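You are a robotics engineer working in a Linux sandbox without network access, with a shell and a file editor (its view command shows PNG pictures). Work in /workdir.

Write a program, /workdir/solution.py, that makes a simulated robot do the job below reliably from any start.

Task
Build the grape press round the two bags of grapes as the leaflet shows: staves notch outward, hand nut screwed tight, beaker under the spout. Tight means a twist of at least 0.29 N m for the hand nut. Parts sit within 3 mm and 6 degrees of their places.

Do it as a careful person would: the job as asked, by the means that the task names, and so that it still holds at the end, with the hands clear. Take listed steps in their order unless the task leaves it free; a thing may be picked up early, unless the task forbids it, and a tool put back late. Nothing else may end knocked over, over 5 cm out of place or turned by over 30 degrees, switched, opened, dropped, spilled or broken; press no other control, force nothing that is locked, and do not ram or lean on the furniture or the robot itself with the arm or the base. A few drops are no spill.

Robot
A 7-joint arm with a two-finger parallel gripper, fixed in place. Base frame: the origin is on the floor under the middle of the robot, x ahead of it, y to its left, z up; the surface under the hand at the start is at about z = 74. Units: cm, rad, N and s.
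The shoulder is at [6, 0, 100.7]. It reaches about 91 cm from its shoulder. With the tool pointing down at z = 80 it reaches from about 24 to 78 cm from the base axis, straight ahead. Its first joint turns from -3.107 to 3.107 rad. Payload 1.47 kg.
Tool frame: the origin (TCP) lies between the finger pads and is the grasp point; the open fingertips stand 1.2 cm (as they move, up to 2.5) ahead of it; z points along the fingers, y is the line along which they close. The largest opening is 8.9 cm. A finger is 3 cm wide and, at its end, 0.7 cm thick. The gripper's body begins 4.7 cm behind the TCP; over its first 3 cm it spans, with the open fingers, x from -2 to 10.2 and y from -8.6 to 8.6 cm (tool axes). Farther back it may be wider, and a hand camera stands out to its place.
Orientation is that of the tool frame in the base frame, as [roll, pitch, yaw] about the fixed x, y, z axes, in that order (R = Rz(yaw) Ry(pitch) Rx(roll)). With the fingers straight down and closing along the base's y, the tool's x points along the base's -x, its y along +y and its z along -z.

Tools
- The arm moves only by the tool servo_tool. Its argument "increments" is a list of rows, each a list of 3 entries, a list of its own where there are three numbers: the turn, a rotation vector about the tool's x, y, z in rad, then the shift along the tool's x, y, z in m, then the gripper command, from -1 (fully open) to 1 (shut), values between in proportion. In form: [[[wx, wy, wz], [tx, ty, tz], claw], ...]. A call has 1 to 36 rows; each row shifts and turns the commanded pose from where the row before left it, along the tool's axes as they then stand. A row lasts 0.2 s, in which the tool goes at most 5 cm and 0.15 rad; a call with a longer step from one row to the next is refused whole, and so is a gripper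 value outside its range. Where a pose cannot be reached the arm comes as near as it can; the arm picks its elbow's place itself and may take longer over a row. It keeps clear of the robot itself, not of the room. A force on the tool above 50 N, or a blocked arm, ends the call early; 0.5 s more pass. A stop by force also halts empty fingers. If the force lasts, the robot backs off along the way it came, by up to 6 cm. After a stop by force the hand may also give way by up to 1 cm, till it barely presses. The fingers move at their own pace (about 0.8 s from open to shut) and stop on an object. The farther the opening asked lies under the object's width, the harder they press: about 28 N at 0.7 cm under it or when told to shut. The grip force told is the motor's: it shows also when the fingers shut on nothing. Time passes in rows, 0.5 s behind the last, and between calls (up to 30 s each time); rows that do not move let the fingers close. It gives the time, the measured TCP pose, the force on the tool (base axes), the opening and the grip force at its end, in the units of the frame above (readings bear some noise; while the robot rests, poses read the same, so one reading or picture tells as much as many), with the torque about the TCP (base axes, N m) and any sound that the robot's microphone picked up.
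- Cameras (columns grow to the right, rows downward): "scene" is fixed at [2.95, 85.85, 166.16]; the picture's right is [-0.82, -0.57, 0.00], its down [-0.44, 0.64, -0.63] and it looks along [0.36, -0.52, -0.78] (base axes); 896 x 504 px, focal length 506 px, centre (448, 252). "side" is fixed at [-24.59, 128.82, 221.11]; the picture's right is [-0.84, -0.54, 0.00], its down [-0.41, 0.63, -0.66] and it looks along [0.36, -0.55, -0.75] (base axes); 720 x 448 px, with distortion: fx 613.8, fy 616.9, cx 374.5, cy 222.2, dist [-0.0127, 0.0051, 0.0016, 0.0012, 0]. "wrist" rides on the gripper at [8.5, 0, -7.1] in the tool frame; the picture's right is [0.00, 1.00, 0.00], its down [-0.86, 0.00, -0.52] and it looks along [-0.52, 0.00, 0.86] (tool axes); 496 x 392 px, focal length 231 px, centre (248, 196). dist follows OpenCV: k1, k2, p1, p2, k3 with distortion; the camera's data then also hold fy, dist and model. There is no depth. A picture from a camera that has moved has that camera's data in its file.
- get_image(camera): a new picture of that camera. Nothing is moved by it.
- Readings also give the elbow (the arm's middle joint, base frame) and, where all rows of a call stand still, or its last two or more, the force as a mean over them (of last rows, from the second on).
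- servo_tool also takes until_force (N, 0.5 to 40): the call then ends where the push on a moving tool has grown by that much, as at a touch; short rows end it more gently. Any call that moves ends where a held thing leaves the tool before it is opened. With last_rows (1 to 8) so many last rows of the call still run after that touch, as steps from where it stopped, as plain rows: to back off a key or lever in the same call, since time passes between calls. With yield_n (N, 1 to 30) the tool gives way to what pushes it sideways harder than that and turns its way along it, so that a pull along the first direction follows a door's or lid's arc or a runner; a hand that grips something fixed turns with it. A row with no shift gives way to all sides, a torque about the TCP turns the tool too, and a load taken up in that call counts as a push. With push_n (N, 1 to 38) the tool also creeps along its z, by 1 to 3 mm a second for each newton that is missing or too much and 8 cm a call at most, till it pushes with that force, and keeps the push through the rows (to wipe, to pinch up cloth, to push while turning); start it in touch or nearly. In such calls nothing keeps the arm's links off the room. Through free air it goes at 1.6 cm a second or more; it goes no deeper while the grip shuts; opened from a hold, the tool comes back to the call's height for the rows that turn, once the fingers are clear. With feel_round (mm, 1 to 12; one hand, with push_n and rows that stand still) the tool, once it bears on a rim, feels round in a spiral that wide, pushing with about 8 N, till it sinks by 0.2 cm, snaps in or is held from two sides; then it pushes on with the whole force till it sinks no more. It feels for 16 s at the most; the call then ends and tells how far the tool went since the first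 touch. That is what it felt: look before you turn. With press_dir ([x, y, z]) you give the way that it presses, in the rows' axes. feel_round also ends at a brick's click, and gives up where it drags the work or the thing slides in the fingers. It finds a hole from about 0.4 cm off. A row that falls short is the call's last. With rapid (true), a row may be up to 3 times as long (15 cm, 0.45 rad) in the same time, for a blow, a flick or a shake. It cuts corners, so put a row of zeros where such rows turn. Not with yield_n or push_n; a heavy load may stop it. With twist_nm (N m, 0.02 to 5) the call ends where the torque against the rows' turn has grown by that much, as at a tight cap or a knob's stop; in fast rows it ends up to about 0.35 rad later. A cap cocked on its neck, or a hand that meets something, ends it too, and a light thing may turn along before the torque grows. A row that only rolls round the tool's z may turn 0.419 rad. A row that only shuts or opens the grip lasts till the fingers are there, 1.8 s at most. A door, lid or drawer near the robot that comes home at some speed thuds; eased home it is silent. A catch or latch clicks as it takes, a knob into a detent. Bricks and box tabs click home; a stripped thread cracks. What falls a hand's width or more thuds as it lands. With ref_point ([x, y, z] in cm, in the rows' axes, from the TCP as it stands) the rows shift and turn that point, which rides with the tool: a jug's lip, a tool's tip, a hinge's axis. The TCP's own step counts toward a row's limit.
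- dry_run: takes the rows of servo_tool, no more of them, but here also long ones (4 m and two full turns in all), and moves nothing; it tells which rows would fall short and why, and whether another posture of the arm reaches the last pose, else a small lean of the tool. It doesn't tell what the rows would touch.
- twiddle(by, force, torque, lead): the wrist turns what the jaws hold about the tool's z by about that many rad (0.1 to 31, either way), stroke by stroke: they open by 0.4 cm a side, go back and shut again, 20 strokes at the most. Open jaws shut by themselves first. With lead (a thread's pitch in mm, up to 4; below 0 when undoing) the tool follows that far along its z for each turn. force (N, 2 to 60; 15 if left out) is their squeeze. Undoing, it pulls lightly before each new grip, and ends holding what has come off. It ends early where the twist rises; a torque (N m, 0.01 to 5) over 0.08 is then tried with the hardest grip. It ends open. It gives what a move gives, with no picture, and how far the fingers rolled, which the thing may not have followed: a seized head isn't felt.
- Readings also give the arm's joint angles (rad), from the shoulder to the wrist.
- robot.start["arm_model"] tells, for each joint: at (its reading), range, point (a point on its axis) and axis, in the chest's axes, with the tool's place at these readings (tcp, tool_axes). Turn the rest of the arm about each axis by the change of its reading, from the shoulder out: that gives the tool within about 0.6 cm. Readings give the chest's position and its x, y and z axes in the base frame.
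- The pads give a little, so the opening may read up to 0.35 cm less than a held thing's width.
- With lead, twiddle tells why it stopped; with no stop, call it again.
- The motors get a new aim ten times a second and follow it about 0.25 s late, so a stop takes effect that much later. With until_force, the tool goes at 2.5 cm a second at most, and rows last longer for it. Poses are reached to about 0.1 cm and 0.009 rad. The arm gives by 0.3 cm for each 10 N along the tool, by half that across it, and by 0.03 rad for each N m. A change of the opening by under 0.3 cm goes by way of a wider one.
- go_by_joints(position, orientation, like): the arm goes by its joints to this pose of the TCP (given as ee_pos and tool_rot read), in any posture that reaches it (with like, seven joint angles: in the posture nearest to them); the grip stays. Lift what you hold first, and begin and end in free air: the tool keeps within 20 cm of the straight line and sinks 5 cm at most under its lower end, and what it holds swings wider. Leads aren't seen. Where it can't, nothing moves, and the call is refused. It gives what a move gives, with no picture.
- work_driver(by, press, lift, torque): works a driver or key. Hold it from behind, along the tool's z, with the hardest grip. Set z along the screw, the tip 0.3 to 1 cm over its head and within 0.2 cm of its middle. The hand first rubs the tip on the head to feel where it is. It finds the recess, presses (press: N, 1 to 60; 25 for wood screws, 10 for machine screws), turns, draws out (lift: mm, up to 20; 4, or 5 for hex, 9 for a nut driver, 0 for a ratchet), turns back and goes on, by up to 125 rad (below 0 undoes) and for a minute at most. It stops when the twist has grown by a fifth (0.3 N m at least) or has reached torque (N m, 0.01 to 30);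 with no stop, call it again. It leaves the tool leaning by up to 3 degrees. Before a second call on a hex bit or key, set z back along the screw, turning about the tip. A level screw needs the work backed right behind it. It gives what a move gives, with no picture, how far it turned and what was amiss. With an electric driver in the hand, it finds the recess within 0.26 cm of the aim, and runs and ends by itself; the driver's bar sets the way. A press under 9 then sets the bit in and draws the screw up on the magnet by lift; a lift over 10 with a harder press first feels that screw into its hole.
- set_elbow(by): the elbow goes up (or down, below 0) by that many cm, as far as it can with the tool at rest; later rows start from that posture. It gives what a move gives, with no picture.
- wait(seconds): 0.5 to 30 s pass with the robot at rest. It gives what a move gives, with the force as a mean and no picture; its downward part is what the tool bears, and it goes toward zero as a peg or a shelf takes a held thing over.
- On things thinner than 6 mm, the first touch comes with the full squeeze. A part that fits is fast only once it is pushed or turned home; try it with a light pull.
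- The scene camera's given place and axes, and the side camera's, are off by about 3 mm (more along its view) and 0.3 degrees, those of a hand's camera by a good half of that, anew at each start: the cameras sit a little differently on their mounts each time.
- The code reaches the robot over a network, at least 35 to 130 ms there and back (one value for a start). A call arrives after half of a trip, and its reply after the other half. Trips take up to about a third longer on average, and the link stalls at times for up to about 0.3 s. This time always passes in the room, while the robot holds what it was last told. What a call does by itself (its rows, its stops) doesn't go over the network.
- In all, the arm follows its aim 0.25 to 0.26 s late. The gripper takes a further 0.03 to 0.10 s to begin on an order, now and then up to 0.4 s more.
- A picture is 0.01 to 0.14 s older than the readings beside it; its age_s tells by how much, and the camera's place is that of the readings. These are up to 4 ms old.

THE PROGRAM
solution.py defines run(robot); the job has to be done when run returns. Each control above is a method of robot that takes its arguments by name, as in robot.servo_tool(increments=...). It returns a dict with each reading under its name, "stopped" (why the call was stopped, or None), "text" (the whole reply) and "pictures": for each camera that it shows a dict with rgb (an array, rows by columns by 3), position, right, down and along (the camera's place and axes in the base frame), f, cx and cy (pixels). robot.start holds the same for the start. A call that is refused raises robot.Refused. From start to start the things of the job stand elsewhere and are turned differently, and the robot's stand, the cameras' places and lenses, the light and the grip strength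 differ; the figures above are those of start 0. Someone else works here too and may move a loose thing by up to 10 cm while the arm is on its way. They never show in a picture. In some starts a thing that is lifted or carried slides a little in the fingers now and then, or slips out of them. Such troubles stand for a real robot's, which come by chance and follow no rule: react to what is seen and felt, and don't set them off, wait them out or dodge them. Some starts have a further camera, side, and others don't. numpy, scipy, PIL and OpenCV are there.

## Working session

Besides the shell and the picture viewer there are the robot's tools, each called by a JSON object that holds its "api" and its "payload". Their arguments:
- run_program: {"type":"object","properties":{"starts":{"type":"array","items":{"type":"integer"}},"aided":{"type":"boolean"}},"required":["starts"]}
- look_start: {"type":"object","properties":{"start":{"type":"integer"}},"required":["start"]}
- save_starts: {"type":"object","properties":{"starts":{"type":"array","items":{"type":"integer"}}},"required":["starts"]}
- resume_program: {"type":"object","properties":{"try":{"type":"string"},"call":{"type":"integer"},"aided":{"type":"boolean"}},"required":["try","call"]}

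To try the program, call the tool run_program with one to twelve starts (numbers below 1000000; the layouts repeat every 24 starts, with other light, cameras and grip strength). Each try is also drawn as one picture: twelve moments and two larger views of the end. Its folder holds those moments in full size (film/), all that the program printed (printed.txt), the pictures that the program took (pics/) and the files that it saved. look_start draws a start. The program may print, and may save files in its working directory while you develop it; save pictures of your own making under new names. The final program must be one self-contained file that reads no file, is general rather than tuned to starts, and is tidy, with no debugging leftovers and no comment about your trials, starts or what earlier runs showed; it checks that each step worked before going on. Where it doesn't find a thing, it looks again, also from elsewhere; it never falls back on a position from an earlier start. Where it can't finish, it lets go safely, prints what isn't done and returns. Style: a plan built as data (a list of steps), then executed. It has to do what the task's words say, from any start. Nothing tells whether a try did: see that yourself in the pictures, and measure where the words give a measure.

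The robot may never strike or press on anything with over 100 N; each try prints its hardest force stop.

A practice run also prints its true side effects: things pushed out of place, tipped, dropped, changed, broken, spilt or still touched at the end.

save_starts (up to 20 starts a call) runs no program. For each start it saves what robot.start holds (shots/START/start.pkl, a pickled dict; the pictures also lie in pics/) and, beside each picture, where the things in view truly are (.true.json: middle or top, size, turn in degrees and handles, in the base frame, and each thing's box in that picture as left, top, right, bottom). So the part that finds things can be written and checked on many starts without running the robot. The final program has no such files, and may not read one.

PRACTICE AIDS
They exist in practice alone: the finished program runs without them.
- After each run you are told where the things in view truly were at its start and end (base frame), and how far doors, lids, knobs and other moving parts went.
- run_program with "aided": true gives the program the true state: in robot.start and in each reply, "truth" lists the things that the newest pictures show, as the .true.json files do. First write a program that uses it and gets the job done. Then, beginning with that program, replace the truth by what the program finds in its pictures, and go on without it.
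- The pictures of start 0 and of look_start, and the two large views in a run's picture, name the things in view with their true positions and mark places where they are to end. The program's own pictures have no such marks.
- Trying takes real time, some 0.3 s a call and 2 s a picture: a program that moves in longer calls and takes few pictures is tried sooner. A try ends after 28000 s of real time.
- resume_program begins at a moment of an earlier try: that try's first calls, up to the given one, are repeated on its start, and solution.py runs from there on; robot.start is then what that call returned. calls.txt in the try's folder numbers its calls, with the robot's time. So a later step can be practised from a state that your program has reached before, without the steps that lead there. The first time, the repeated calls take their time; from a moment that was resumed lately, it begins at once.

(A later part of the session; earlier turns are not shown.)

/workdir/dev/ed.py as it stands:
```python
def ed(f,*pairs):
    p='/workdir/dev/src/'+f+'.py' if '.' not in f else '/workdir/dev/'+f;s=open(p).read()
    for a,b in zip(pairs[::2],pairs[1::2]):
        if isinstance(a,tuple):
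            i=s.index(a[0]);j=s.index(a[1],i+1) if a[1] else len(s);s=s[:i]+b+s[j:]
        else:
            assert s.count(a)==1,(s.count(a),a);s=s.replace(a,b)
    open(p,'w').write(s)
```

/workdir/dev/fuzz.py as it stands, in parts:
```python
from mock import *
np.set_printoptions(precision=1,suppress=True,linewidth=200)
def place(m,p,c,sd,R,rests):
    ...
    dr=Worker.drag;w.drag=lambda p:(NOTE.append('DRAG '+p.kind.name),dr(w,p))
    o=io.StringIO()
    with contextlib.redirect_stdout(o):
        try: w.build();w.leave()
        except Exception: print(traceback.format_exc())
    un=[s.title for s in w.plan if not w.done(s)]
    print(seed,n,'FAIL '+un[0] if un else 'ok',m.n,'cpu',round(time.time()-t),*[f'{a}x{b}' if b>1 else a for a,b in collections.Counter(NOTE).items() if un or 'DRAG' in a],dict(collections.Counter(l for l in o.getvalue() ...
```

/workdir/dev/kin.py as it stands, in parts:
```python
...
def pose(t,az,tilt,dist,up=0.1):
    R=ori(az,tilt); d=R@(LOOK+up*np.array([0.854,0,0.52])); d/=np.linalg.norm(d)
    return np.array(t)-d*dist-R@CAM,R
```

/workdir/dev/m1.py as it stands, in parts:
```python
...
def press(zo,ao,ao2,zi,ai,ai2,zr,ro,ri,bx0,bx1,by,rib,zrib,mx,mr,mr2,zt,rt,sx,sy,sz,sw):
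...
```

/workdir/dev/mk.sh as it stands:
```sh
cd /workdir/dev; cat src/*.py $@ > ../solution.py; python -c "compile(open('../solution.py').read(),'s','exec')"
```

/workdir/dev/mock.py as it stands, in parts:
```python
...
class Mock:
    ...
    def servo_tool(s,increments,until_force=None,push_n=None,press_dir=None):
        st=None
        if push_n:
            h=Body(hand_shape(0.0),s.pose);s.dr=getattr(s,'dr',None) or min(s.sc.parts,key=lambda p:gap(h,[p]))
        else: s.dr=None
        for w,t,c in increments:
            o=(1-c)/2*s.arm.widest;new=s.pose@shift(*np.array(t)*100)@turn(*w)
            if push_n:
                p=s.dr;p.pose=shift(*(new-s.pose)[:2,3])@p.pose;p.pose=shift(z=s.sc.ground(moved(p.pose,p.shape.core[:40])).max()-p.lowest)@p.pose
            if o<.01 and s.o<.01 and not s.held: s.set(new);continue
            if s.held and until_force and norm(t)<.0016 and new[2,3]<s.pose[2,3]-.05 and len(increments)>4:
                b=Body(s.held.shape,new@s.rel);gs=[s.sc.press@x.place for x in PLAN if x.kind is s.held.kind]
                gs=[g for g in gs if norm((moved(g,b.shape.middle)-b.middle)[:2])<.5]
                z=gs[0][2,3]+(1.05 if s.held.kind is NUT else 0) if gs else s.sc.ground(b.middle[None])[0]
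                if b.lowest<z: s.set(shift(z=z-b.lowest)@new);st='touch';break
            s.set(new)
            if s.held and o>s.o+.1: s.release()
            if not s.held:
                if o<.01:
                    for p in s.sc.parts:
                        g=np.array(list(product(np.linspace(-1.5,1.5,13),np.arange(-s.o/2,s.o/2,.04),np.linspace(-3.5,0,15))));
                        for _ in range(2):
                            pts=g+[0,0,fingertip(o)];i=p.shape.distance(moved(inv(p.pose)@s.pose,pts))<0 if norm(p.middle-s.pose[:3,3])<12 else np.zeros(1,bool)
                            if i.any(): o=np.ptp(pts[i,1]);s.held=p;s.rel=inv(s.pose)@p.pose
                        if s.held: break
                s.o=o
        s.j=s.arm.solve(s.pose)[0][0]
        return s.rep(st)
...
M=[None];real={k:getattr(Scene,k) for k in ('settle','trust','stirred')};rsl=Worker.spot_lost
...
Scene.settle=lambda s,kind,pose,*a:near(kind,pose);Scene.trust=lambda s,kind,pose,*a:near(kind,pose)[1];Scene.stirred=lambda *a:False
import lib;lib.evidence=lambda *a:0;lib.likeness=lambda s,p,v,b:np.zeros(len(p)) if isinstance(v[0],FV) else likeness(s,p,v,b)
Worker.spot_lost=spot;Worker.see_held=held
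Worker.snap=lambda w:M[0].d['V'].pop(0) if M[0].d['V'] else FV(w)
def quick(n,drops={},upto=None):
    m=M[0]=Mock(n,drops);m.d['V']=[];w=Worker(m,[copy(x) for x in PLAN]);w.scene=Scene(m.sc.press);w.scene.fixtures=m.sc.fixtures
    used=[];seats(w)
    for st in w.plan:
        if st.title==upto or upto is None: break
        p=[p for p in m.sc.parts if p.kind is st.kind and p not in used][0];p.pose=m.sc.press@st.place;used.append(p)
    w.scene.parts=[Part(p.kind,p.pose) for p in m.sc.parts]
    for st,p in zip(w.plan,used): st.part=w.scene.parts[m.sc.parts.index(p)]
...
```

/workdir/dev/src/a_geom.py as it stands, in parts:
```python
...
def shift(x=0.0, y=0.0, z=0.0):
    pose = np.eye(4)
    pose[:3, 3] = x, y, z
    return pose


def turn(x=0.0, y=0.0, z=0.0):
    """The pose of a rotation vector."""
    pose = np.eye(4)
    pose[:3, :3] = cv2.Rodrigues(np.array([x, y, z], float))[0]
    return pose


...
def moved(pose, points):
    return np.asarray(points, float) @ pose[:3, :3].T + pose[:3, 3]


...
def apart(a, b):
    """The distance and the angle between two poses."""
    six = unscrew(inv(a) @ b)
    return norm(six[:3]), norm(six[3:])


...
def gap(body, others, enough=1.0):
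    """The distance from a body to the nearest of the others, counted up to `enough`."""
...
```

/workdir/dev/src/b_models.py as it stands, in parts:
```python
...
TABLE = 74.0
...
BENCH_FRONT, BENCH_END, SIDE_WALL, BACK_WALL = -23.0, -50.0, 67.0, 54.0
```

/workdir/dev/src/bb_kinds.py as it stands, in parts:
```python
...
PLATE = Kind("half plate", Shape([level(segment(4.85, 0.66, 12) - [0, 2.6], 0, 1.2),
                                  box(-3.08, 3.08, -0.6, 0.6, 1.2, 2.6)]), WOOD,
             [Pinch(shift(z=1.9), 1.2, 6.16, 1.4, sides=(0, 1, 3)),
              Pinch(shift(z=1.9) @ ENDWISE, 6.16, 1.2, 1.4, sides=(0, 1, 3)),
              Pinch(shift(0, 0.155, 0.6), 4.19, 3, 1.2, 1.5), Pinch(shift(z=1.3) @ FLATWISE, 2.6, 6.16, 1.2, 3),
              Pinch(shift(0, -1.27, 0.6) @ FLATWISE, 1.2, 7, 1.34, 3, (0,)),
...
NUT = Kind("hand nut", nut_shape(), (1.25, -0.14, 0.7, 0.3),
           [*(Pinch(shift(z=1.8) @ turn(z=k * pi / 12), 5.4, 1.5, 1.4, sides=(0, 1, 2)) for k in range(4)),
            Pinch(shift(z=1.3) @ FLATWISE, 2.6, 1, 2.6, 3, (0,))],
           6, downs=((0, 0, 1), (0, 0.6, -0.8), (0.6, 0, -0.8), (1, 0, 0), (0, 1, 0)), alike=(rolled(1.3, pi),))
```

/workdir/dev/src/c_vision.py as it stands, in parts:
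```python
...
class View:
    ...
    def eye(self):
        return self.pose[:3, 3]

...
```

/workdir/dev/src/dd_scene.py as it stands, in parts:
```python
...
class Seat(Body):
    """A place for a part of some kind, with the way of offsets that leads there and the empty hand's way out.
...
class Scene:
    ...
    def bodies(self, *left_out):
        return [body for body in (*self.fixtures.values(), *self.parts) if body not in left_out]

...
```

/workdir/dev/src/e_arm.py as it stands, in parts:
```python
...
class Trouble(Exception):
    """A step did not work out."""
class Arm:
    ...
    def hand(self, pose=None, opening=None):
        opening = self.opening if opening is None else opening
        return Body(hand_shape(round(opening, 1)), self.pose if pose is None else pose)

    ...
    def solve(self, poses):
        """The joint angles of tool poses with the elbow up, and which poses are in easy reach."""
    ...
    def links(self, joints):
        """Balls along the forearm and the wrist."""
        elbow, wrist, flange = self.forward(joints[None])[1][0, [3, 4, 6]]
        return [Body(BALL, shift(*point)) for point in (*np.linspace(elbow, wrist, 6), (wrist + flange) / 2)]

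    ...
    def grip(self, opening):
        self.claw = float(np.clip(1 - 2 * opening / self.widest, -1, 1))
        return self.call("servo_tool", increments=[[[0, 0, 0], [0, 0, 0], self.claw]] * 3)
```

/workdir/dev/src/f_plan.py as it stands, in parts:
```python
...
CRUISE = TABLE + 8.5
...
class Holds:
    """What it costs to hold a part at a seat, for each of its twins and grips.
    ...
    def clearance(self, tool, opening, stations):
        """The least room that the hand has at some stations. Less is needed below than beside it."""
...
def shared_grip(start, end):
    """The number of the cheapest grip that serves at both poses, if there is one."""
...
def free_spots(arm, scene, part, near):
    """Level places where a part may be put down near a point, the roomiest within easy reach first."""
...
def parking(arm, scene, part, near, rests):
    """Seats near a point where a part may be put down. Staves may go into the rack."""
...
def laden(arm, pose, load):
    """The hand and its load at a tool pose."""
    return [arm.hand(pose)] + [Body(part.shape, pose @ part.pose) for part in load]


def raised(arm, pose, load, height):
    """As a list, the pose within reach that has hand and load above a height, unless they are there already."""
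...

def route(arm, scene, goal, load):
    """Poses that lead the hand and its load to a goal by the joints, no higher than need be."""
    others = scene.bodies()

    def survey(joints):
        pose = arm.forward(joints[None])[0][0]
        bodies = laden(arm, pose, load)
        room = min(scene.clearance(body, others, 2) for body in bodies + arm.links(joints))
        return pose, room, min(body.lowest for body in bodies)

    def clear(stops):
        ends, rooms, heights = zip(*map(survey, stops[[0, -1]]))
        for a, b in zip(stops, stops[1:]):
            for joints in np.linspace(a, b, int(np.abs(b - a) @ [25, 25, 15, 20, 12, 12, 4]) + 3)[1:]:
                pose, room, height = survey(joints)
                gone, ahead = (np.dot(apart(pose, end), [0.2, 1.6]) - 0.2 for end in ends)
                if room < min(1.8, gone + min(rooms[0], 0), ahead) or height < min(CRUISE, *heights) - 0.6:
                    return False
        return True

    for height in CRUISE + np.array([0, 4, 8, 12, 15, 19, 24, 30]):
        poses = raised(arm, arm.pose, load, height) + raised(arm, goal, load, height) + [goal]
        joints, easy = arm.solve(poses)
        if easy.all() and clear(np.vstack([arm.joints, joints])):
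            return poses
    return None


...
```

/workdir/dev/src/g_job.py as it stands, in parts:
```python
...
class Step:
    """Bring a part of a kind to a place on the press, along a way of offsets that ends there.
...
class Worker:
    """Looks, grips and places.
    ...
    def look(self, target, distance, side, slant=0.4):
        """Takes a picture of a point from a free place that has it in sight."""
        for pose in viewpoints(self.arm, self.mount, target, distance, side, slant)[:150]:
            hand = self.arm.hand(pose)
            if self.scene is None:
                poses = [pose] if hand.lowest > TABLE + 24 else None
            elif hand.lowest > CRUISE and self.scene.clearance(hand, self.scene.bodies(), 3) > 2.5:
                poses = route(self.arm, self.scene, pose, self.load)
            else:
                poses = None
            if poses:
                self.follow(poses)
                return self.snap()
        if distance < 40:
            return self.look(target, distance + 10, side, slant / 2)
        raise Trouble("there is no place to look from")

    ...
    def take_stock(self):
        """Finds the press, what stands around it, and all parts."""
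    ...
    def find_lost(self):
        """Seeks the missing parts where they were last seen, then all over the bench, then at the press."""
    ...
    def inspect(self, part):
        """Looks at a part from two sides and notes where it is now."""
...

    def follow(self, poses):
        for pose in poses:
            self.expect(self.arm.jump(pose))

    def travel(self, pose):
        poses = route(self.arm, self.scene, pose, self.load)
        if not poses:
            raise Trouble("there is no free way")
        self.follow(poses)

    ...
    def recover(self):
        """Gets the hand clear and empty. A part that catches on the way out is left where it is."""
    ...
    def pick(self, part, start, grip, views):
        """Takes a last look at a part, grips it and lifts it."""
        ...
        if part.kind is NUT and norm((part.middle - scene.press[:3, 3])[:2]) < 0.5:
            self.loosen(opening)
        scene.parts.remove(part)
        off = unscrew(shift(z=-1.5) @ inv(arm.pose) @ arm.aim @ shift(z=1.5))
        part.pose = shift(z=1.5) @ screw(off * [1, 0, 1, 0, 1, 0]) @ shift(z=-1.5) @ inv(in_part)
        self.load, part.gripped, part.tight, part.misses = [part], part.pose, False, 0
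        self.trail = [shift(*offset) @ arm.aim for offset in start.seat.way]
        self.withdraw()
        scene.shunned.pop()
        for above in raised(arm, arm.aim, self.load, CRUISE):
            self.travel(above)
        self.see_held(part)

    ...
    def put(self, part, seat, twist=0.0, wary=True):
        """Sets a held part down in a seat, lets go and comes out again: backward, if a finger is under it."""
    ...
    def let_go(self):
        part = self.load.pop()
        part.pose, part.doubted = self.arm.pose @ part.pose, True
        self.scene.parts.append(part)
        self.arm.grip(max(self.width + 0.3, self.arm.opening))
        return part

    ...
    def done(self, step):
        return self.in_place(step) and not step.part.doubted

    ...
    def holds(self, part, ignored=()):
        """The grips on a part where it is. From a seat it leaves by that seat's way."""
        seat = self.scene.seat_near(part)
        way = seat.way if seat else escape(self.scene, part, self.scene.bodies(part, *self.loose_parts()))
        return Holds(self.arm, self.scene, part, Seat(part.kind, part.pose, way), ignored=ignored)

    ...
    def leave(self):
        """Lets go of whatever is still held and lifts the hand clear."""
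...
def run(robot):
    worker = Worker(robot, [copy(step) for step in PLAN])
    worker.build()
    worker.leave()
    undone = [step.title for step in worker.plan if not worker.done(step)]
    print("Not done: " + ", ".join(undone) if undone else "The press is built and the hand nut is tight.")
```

```bash
cd /workdir/dev; export OMP_NUM_THREADS=1 OPENBLAS_NUM_THREADS=1; python - <<'E'
from ed import ed
ed('fuzz.py','''    o=io.StringIO()
''','''    o=io.StringIO()
    if os.environ.get('V'):
        B=inv(m.sc.press)
        def tr(name,f):
            g=getattr(w,name)
            def h(*a,**k): print(round(time.time()-t),name,f(*a),file=sys.stderr);return g(*a,**k)
            setattr(w,name,h)
        tr('attempt',lambda s:(s.title,(B@w.arm.pose)[:3,3],o.getvalue().splitlines()[-1:]));tr('put',lambda p,s,*a:(p.kind.name,w.width,moved(B,s.middle),-s.pose[2,:3]));tr('drag',lambda p:moved(B,p.middle));tr('bring',lambda s,v:(moved(B,s.part.middle),-s.part.pose[2,:3]))
''','from mock import *','from mock import *\nimport os')
E
(V=1 timeout 240 python fuzz.py 4 5 > /tmp/f0.txt 2>&1 &  V=1 timeout 100 python fuzz.py 19 20 > /tmp/f1.txt 2>&1; wait); tail -n 22 /tmp/f0.txt /tmp/f1.txt | cut -c1-200
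```

```text
==> /tmp/f0.txt <==
23 attempt ('stave 7', array([-0.8,  5.6, 23.9]), [])
23 bring (array([-36. ,  -6.4,   5.7]), array([-0., -0., -1.]))
23 put ('stave', np.float64(0.9), array([-5.5, -0. , 11.8]), array([-0.,  0., -1.]))
23 attempt ('stave 7', array([-5.5, -0.8, 25.7]), [])
24 attempt ('stave 8', array([-5.3,  0.5, 24.5]), [])
24 bring (array([-36.3, -12.6,   5.7]), array([-0., -0., -1.]))
25 put ('stave', np.float64(0.9), array([-3.9, -3.9, 11.8]), array([ 0.,  0., -1.]))
25 attempt ('stave 8', array([-3.5, -4.2, 26.3]), [])
25 attempt ('hoop', array([-3. , -5.4, 26.7]), [])
26 bring (array([-36.6,   9.2,   1.9]), array([ 0.1,  0. , -1. ]))
28 put ('hoop', np.float64(1.12), array([ 0. , -0. , 15.2]), array([ 0.,  0., -1.]))
29 attempt ('hoop', array([ 8.8, -0. , 24.6]), [])
29 attempt ('half plate 1', array([ 4.4, -1.2, 26.1]), [])
29 bring (array([24.7, -2.2,  2.4]), array([ 0.,  0., -1.]))
31 attempt ('half plate 1', array([26.3, -2.5, 12. ]), ['half plate 1: the part slipped out of the fingers'])
32 bring (array([ 9.1, -5.7,  2.4]), array([ 0., -0.,  1.]))
42 put ('half plate', np.float64(4.19), array([ -8. , -12. ,   4.5]), array([ 0.5, -0.8, -0.3]))
43 attempt ('half plate 1', array([ -1.9, -14.8,   6.4]), ['half plate 1: the part slipped out of the fingers'])
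91 attempt ('half plate 1', array([ -1.9, -14.8,   6.4]), ['half plate 1: there is no place to look from'])
141 attempt ('half plate 1', array([ -1.9, -14.8,   6.4]), ['half plate 1: there is no place to look from'])
187 attempt ('half plate 1', array([ -1.9, -14.8,   6.4]), ['half plate 1: there is no place to look from'])
236 attempt ('half plate 1', array([ -1.9, -14.8,   6.4]), ['half plate 1: there is no place to look from'])

==> /tmp/f1.txt <==
0 attempt ('beaker under the spout', array([ 20.2, -10.8,  28.3]), [])
1 bring (array([ 42.6, -20.5,   2.3]), array([-0., -0., -1.]))
2 put ('beaker', np.float64(5.2), array([11.4, -0. ,  3.4]), array([-0., -0., -1.]))
2 attempt ('beaker under the spout', array([14. ,  0. , 12.8]), [])
3 attempt ('bag 1', array([15.9, -1.1, 14.3]), [])
3 bring (array([30.3, 17.2,  2.9]), array([ 0.,  0., -1.]))
6 put ('bag', np.float64(3.8), array([-0. ,  2.7, 10.1]), array([-0., -0., -1.]))
6 attempt ('bag 1', array([-2.8,  4.2, 18.8]), [])
7 attempt ('bag 2', array([ 3.6,  4.8, 21.2]), [])
7 bring (array([40.3, 18.5,  2.9]), array([-0., -0., -1.]))
10 put ('bag', np.float64(3.8), array([-0. , -2.7, 10.1]), array([ 0.,  0., -1.]))
11 attempt ('bag 2', array([-2.8, -4.2, 18.8]), [])
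11 attempt ('stave 1', array([  5.3, -10.3,  20.8]), [])
12 bring (array([-18.5, -10.4,   5.7]), array([-0., -0., -1.]))
13 attempt ('stave 1', array([-19.3, -10.4,  16.7]), ['stave 1: the part slipped out of the fingers'])
14 bring (array([-14.2,  -6.7,   1.6]), array([-0., -1., -0.]))
16 put ('stave', np.float64(3.4), array([24. , -8. ,  5.7]), array([-0., -0., -1.]))
17 attempt ('stave 1', array([26.3, -9. , 10. ]), ['stave 1: the part slipped out of the fingers'])
67 attempt ('stave 1', array([26.3, -9. , 10. ]), ['stave 1: there is no place to look from'])
```

```bash
cd /workdir/dev; export OMP_NUM_THREADS=1 OPENBLAS_NUM_THREADS=1; python - <<'E'
from ed import ed
ed('fuzz.py','''        tr('attempt',''','''        import lib
        def rt(arm,scene,goal,load,route=route):
            r=route(arm,scene,goal,load)
            if not r and os.environ['V']=='2':
                np.set_printoptions(precision=2)
                print('NOROUTE',arm.pose,arm.joints,goal,arm.solve(goal),[(h,[arm.solve(shift(z=h)@T) for T in (arm.pose,goal)],len(raised(arm,arm.pose,load,CRUISE+h)),len(raised(arm,goal,load,CRUISE+h))) for h in (0,4,8,15,24)],sep='\\n',file=sys.stderr);os._exit(0)
            return r
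        lib.route=rt
        tr('attempt',''')
E
for s in 4 19; do V=2 timeout 200 python fuzz.py $s $((s+1)) 2>&1 | grep -A30 NOROUTE | sed 's/array//g; s/), (\([0-9]\)/\n\1/g' > /tmp/g$s.txt & done; wait; for s in 15 34; do V=2 timeout 200 python fuzz.py $s $((s+1)) 2>&1 | grep -B2 -A30 NOROUTE | sed 's/array//g; s/), (\([0-9]\)/\n\1/g' > /tmp/g$s.txt & done; wait; cat /tmp/g4.txt /tmp/g19.txt /tmp/g15.txt /tmp/g34.txt
```

```text
NOROUTE
[[ -0.64   0.01   0.77  50.5 ]
 [  0.62   0.61   0.5  -15.54]
 [ -0.46   0.8   -0.4   80.39]
 [  0.     0.     0.     1.  ]]
[-0.74  0.39  0.    2.39  1.66  1.1   1.44]
[[ 0.87  0.47  0.16 55.34]
 [ 0.5  -0.79 -0.34 -8.85]
 [-0.03  0.38 -0.92 89.4 ]
 [ 0.    0.    0.    1.  ]]
(([[-0.07,  0.09,  0.  ,  2.23, -0.54,  0.7 , -0.21]]), ([ True]))
[(0, [(([[-0.74,  0.39,  0.  ,  2.39,  1.66,  1.1 ,  1.44]]), ([ True])), (([[-0.07,  0.09,  0.  ,  2.23, -0.54,  0.7 , -0.21]]), ([ True]))], 1, 0
4, [(([[-0.74,  0.26,  0.  ,  2.42,  1.61,  1.1 ,  1.55]]), ([ True])), (([[-0.06,  0.02,  0.  ,  2.18, -0.48,  0.8 , -0.27]]), ([ True]))], 1, 0
8, [(([[-0.74,  0.14,  0.  ,  2.44,  1.56,  1.09,  1.66]]), ([ True])), (([[-0.05, -0.03,  0.  ,  2.12, -0.44,  0.9 , -0.33]]), ([ True]))], 1, 1
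15, [(([[-0.74, -0.04,  0.  ,  2.45,  1.47,  1.11,  1.86]]), ([ True])), (([[-0.04, -0.08,  0.  ,  1.98, -0.39,  1.08, -0.41]]), ([ True]))], 1, 1
24, [(([[-0.75, -0.21,  0.  ,  2.39,  1.35,  1.15,  2.12]]), ([ True])), (([[-0.02, -0.07,  0.  ,  1.73, -0.36,  1.32, -0.49]]), ([ True]))], 1, 1)]
NOROUTE
[[ 0.1   0.92  0.37 47.54]
 [ 0.24 -0.39  0.89  1.51]
 [ 0.97 -0.   -0.26 84.  ]
 [ 0.    0.    0.    1.  ]]
[-0.53  0.36  0.    2.4   1.35  1.37 -2.76]
[[-0.41  0.87  0.27 46.69]
 [ 0.84  0.48 -0.27  3.9 ]
 [-0.36  0.11 -0.92 93.75]
 [ 0.    0.    0.    1.  ]]
(([[ 0.23, -0.3 ,  0.  ,  2.51, -0.48,  0.77, -1.5 ]]), ([ True]))
[(0, [(([[-0.53,  0.36,  0.  ,  2.4 ,  1.35,  1.37, -2.76]]), ([ True])), (([[ 0.23, -0.3 ,  0.  ,  2.51, -0.48,  0.77, -1.5 ]]), ([ True]))], 1, 0
4, [(([[-0.53,  0.24,  0.  ,  2.43,  1.33,  1.4 , -2.67]]), ([ True])), (([[ 0.24, -0.36,  0.  ,  2.44, -0.43,  0.89, -1.56]]), ([ True]))], 1, 0
8, [(([[-0.54,  0.12,  0.  ,  2.44,  1.31,  1.43, -2.57]]), ([ True])), (([[ 0.26, -0.39,  0.  ,  2.36, -0.4 ,  1.01, -1.61]]), ([ True]))], 1, 0
15, [(([[-0.55, -0.05,  0.  ,  2.44,  1.28,  1.48, -2.39]]), ([ True])), (([[ 0.27, -0.41,  0.  ,  2.18, -0.36,  1.2 , -1.68]]), ([ True]))], 1, 1
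24, [(([[-0.56, -0.22,  0.  ,  2.36,  1.26,  1.57, -2.16]]), ([ True])), (([[ 0.29, -0.37,  0.  ,  1.89, -0.35,  1.43, -1.75]]), ([ True]))], 1, 1)]
58 bring (([52.1,  3. ,  0.2]), ([ 0.1,  0.2, -1. ]))
58 attempt ('washer', ([51.2,  3. , 11.6]), ['washer: the part slipped out of the fingers'])
NOROUTE
[[  0.96  -0.27   0.03  15.39]
 [ -0.25  -0.94  -0.25 -70.04]
 [  0.09   0.23  -0.97  85.86]
 [  0.     0.     0.     1.  ]]
[-1.44  0.75  0.    1.36 -0.    0.79 -1.17]
[[ -0.96   0.27   0.03  14.22]
 [  0.25   0.94  -0.25 -69.64]
 [ -0.09  -0.23  -0.97  85.72]
 [  0.     0.     0.     1.  ]]
(([[-1.45,  0.73,  0.  ,  1.39,  0.  ,  0.77,  1.95]]), ([ True]))
[(0, [(([[-1.44,  0.75,  0.  ,  1.36, -0.  ,  0.79, -1.17]]), ([ True])), (([[-1.45,  0.73,  0.  ,  1.39,  0.  ,  0.77,  1.95]]), ([ True]))], 0, 0
4, [(([[-1.44,  0.7 ,  0.  ,  1.31, -0.  ,  0.88, -1.17]]), ([ True])), (([[-1.45,  0.68,  0.  ,  1.35,  0.  ,  0.86,  1.95]]), ([ True]))], 1, 1
8, [(([[-1.44,  0.67,  0.  ,  1.25, -0.  ,  0.97, -1.17]]), ([ True])), (([[-1.45,  0.65,  0.  ,  1.29,  0.  ,  0.95,  1.95]]), ([ True]))], 1, 1
15, [(([[-1.44,  0.66,  0.  ,  1.06, -0.  ,  1.16, -1.17]]), ([ True])), (([[-1.45,  0.63,  0.  ,  1.12,  0.  ,  1.14,  1.95]]), ([ True]))], 1, 1
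24, [(([[-1.44,  0.89,  0.  ,  0.4 , -0.  ,  1.59, -1.17]]), ([False])), (([[-1.45,  0.79,  0.  ,  0.59,  0.  ,  1.51,  1.95]]), ([False]))], 1, 1)]
3 attempt ('beaker under the spout', ([ 19. , -20.1,  12.2]), ['beaker under the spout: the part slipped out of the fingers'])
4 bring (([ 3.6, -7. ,  3.7]), ([ 1., -0., -0.]))
NOROUTE
[[ -0.71  -0.61   0.35  50.33]
 [ -0.6    0.78   0.14 -24.26]
 [ -0.36  -0.11  -0.92  91.78]
 [  0.     0.     0.     1.  ]]
[-0.6   0.05  0.    2.21  0.5   0.72  1.51]
[[  0.98   0.18   0.    49.03]
 [  0.18  -0.98  -0.   -25.51]
 [  0.     0.    -1.    83.8 ]
 [  0.     0.     0.     1.  ]]
(([[-0.53,  0.27,  0.  ,  2.09, -0.  ,  0.78, -0.71]]), ([ True]))
[(0, [(([[-0.6 ,  0.05,  0.  ,  2.21,  0.5 ,  0.72,  1.51]]), ([ True])), (([[-0.53,  0.27,  0.  ,  2.09, -0.  ,  0.78, -0.71]]), ([ True]))], 0, 1
4, [(([[-0.61, -0.01,  0.  ,  2.16,  0.45,  0.82,  1.57]]), ([ True])), (([[-0.53,  0.2 ,  0.  ,  2.06, -0.  ,  0.88, -0.71]]), ([ True]))], 0, 1
8, [(([[-0.62, -0.05,  0.  ,  2.09,  0.41,  0.92,  1.62]]), ([ True])), (([[-0.53,  0.15,  0.  ,  2.  , -0.  ,  0.99, -0.71]]), ([ True]))], 1, 1
15, [(([[-0.63, -0.09,  0.  ,  1.94,  0.37,  1.11,  1.69]]), ([ True])), (([[-0.53,  0.09,  0.  ,  1.88, -0.  ,  1.18, -0.71]]), ([ True]))], 1, 1
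24, [(([[-0.65, -0.07,  0.  ,  1.66,  0.34,  1.35,  1.77]]), ([ True])), (([[-0.53,  0.07,  0.  ,  1.63, -0.  ,  1.43, -0.71]]), ([ True]))], 1, 1)]
```

```bash
cd /workdir/dev; export OMP_NUM_THREADS=1 OPENBLAS_NUM_THREADS=1; python - <<'E'
from ed import ed
ed('fuzz.py',("                print('NOROUTE'","            return r"),'''                nm={id(b):n for b,n in zip(scene.fixtures.values(),'PRTL')}
                for h in (0,2,4,8,12,18):
                    T=shift(z=h)@arm.pose;bs=laden(arm,T,load)+arm.links(arm.solve(T)[0][0])
                    print('NOROUTE',h,[(i,nm.get(id(x)) or x.kind.name,round(float(gap(b,[x],2)),2)) for i,b in enumerate(bs) for x in scene.bodies() if gap(b,[x],2)<2],[round(float(scene.clearance(b,[],2)),1) for b in bs],file=sys.stderr)
                os._exit(0)
''')
E
for s in 4 19; do V=2 timeout 200 python fuzz.py $s $((s+1)) 2>&1 | grep NOROUTE  > /tmp/g$s.txt & done; wait; cat /tmp/g4.txt /tmp/g19.txt
```

```text
NOROUTE 0 [(0, 'disc', 1.08), (0, 'half plate', 0.15)] [1.9, 2.0, 2.0, 2.0, 2.0, 2.0, 2.0, 2.0]
NOROUTE 2 [(0, 'half plate', 0.35)] [2.0, 2.0, 2.0, 2.0, 2.0, 2.0, 2.0, 2.0]
NOROUTE 4 [(0, 'half plate', 1.28)] [2.0, 2.0, 2.0, 2.0, 2.0, 2.0, 2.0, 2.0]
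NOROUTE 8 [] [2.0, 2.0, 2.0, 2.0, 2.0, 2.0, 2.0, 2.0]
NOROUTE 12 [] [2.0, 2.0, 2.0, 2.0, 2.0, 2.0, 2.0, 2.0]
NOROUTE 18 [] [2.0, 2.0, 2.0, 2.0, 2.0, 2.0, 2.0, 2.0]
NOROUTE 0 [(0, 'stave', 0.15)] [2.0, 2.0, 2.0, 2.0, 2.0, 2.0, 2.0, 2.0]
NOROUTE 2 [(0, 'stave', 0.15)] [2.0, 2.0, 2.0, 2.0, 2.0, 2.0, 2.0, 2.0]
NOROUTE 4 [(0, 'stave', 1.46)] [2.0, 2.0, 2.0, 2.0, 2.0, 2.0, 2.0, 2.0]
NOROUTE 8 [] [2.0, 2.0, 2.0, 2.0, 2.0, 2.0, 2.0, 2.0]
NOROUTE 12 [] [2.0, 2.0, 2.0, 2.0, 2.0, 2.0, 2.0, 2.0]
NOROUTE 18 [] [2.0, 2.0, 2.0, 2.0, 2.0, 2.0, 2.0, 2.0]
```

```bash
cd /workdir/dev; export OMP_NUM_THREADS=1 OPENBLAS_NUM_THREADS=1; python - <<'E'
from ed import ed
ed('f_plan','''def route(arm''','''def inland(arm, scene, load):
    """As a list, the pose that takes a load away from the bench's edge, as far as there is room for that."""
    def free(pose):
        return arm.solve(pose)[1][0] and all(scene.clearance(body, scene.bodies()) > 0.9
                                             for body in laden(arm, pose, load))

    edge = moved(inv(scene.press), laden(arm, arm.aim, load)[-1].middle)[1] - BENCH_FRONT
    poses = [shift(*scene.press[:3, :3] @ [0, y, 0.3 * y]) @ arm.aim for y in range(1, int(11 - edge))]
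    return list(takewhile(free, poses))[1:][-1:]


def route(arm''','def clear(stops):','def clear(stops, care):',
'''                gone, ahead = (np.dot(apart(pose, end), [0.2, 1.6]) - 0.2 for end in ends)
                if room < min(1.8, gone + min(rooms[0], 0), ahead) or height < min(CRUISE, *heights) - 0.6:
''','''                gone, ahead = (care * np.dot(apart(pose, end), [0.2, 1.6]) - 0.2 for end in ends)
                if room < min(1.8 * care, gone + min(rooms[0], 0), ahead) or height < min(CRUISE, *heights) - 0.6:
''','for height in CRUISE + np.array([0, 4, 8, 12, 15, 19, 24, 30]):','for care, height in product((1, 0.35), CRUISE + np.array([0, 4, 8, 12, 15, 19, 24, 30])):',
'clear(np.vstack([arm.joints, joints]))','clear(np.vstack([arm.joints, joints]), care)')
ed('g_job','''        scene.shunned.pop()
        for above''','''        scene.shunned.pop()
        self.follow(inland(arm, scene, self.load))
        for above''','''        raise Trouble("there is no place to look from")''','''        raise self.hemmed_in()''','''            raise Trouble("there is no free way")
''','''            raise self.hemmed_in()
''','''    def follow(self, poses):''','''    def hemmed_in(self):
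        """The trouble of finding no way. The hand is to rise a little before the next try."""
        self.trail = [shift(z=np.clip(TABLE + 24 - self.arm.hand().lowest, 0, 3)) @ self.arm.aim]
        return Trouble("there is no free way")

    def follow(self, poses):''')
E
cat > fz.sh <<'E'
# sh fz.sh seed seed ... (two at a time)
export OMP_NUM_THREADS=1 OPENBLAS_NUM_THREADS=1
echo "$@" | tr ' ' '\n' | xargs -P2 -I{} sh -c 'timeout 400 python fuzz.py {} $(({}+1)) 2>&1 || echo {} TIMEOUT' | cut -c1-500
E
python - <<'E'
from ed import ed
ed('mock.py',"o=np.ptp(pts[i,1]);s.held=p","o=np.ptp(pts[i,1]);o=5.2 if p.kind is NUT and o>4 else o;s.held=p")
E
sh fz.sh 4 19 15 34 5 6 7 8
```

```text
19 43 ok 548 cpu 88 DRAG washer 
4 28 FAIL half plate 1 474 cpu 88 disc@[  6.9 -15.4   0.6]up[-0.  0.  1.] beaker@[ 46.4 -21.8   2.3]up[-0. -0.  1.] | half plate@[ 9.1 -5.7  1.3]up[-0.  0. -1.] {'half plate 1: the half plate is not where it was': 19}
15 39 ok 516 cpu 58 {'washer: there is no free way': 2}
5 29 ok 540 cpu 58 
34 34 ok 545 cpu 158 DRAG beaker 
6 30 ok 558 cpu 122 DRAG hand nut 
7 31 ok 539 cpu 81 DRAG half plate 
8 32 ok 590 cpu 70 {'half plate 2: the half plate is not where it was': 1}
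```

```bash
cd /workdir/dev; export OMP_NUM_THREADS=1 OPENBLAS_NUM_THREADS=1; cat > tumble.py <<'E'

# ---- harness: turn parts over on purpose, then have them set upright again
_build=Worker.build; TUMBLE=[PLATE,PLATE,NUT,PLATE,NUT]
def tbuild(self):
    self.take_stock(); sc=self.scene; r=np.random.default_rng()
    for n,kind in enumerate(TUMBLE):
        try:
            part=min([p for p in sc.parts if p.kind is kind],key=lambda p:r.uniform(0,10)+abs(norm((p.middle-self.arm.shoulder)[:2])-50))
            views=self.inspect(part); start=self.holds(part); spot=next(free_spots(self.arm,sc,part,part.middle))
            for seat in parking(self.arm,sc,part,part.middle,sorted(kind.tilts,key=lambda t:t[2,2]+r.uniform(0,.3)+abs(t[2,0])*(kind is PLATE))):
                there=Holds(self.arm,sc,part,seat,False); g=shared_grip(start,there)
                if g is not None: break
            print('TEST tumble',kind.name,-seat.pose[2,:3])
            self.pick(part,start,g,views); self.put(part,seat,wary=False)
        except Trouble: pass
        st=Step(f'{kind.name} back {n}',kind,np.eye(4),((0,0,5),(0,0,3)))
        st.seat=Seat(kind,shift(*spot)@turn(z=r.uniform(0,7)),st.way); st.part=part; st.attempts=12
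        self.plan=[st]; _build(self); print('TEST result',self.done(st))
        self.leave()
Worker.build=tbuild
E
V=1 timeout 200 python fuzz.py 4 5 2>&1 | grep -A12 "put ('half" | head -20 | cut -c1-200 &
cat > /tmp/mt.py <<'E'
import sys;sys.path.insert(0,'/workdir/dev')
from mock import *
exec(open('tumble.py').read())
M[0]=Mock(25);run(M[0]);print(M[0].n)
E
timeout 400 python /tmp/mt.py; wait
```

```text
TEST tumble half plate [-0.411 -0.912 -0.   ]
TEST result True
TEST tumble half plate [ 0.074  0.997 -0.   ]
TEST result True
TEST tumble hand nut [0.935 0.094 0.342]
TEST result True
TEST tumble half plate [-0.007  0.94   0.342]
TEST result True
TEST tumble hand nut [0.935 0.094 0.342]
TEST result True
The press is built and the hand nut is tight.
269
37 put ('half plate', np.float64(4.19), array([ -8. , -12. ,   4.5]), array([ 0.5, -0.8, -0.3]))
38 attempt ('half plate 1', array([ -1.9, -14.8,   6.4]), ['half plate 1: the part slipped out of the fingers'])
38 attempt ('half plate 1', array([ -7.5, -11.7,  16.3]), ['half plate 1: the half plate is not where it was'])
40 bring (array([ -8. , -12. ,   2.1]), array([-0., -1., -0.]))
49 put ('half plate', np.float64(6.16), array([24. , -0. ,  3.2]), array([-0., -1., -0.]))
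50 attempt ('half plate 1', array([25.2, -0.3,  9.9]), ['half plate 1: the half plate is not where it was'])
50 attempt ('half plate 1', array([27.6, -2.8, 14.1]), ['half plate 1: the half plate is not where it was'])
51 attempt ('half plate 1', array([25.5, -1.6, 32.6]), ['half plate 1: the half plate is not where it was'])
53 attempt ('half plate 1', array([23.2, -4.8, 32.3]), ['half plate 1: the half plate is not where it was'])
54 attempt ('half plate 1', array([21.5, -6.4, 32.6]), ['half plate 1: the half plate is not where it was'])
56 attempt ('half plate 1', array([20.7, -8.6, 32.6]), ['half plate 1: the half plate is not where it was'])
65 attempt ('half plate 1', array([22.4, -9.7, 35.3]), ['half plate 1: the half plate is not where it was'])
66 attempt ('half plate 1', array([ 28.8, -23.3,  29.2]), ['half plate 1: the half plate is not where it was'])
67 attempt ('half plate 1', array([ 30.7, -24.8,  32.6]), ['half plate 1: the half plate is not where it was'])
69 attempt ('half plate 1', array([ 32.9, -24.5,  32.6]), ['half plate 1: the half plate is not where it was'])
70 attempt ('half plate 1', array([ 34.9, -23.5,  32.6]), ['half plate 1: the half plate is not where it was'])
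71 attempt ('half plate 1', array([ 33.7, -21.8,  35.3]), ['half plate 1: the half plate is not where it was'])
```

```bash
cd /workdir/dev; export OMP_NUM_THREADS=1 OPENBLAS_NUM_THREADS=1; python - <<'E'
from ed import ed
ed('g_job','self.arm.grip(max(self.width + 0.3, self.arm.opening))','self.arm.grip(max(self.width, self.arm.opening) + 0.3)')
ed('tumble.py','[PLATE,PLATE,NUT,PLATE,NUT]','[PLATE,NUT]',("        try:\n","        st=Step"),'''        part=min([p for p in sc.parts if p.kind is kind],key=lambda p:r.uniform(0,10)+abs(norm((p.middle-self.arm.shoulder)[:2])-50))
        for _ in range(6):
          try:
            self.recover()
            if self.lost: old=list(sc.parts); self.find_lost(); part=([p for p in sc.parts if p not in old]+[part])[0]
            if part not in sc.parts: break
            views=self.inspect(part); start=self.holds(part); spot=next(free_spots(self.arm,sc,part,part.middle))
            if part.pose[2,2]<(-.3 if kind is PLATE else .9): break
            for seat in parking(self.arm,sc,part,part.middle,sorted(kind.tilts,key=lambda t:t[2,2]+r.uniform(0,.3)+abs(t[2,0])*(kind is PLATE))):
                there=Holds(self.arm,sc,part,seat,False); g=shared_grip(start,there)
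                if g is not None: break
            print('TEST tumble',kind.name,-seat.pose[2,:3])
            self.pick(part,start,g,views); self.put(part,seat,wary=False)
          except Trouble: pass
        print('TEST lies',-part.pose[2,:3])
''')
E
timeout 400 python /tmp/mt.py & python mock.py 27; wait; sh mk.sh debug.py
```

```text
TEST tumble half plate [ 0.584 -0.812  0.   ]
TEST tumble half plate [-0.021 -0.5    0.866]
TEST lies [-0.    -0.722  0.691]
TEST result True
TEST tumble hand nut [0.935 0.094 0.342]
TEST lies [-0.995 -0.1   -0.   ]
TEST result True
The press is built and the hand nut is tight.
149
start 27
The press is built and the hand nut is tight.
27 calls 447 cpu 47
```

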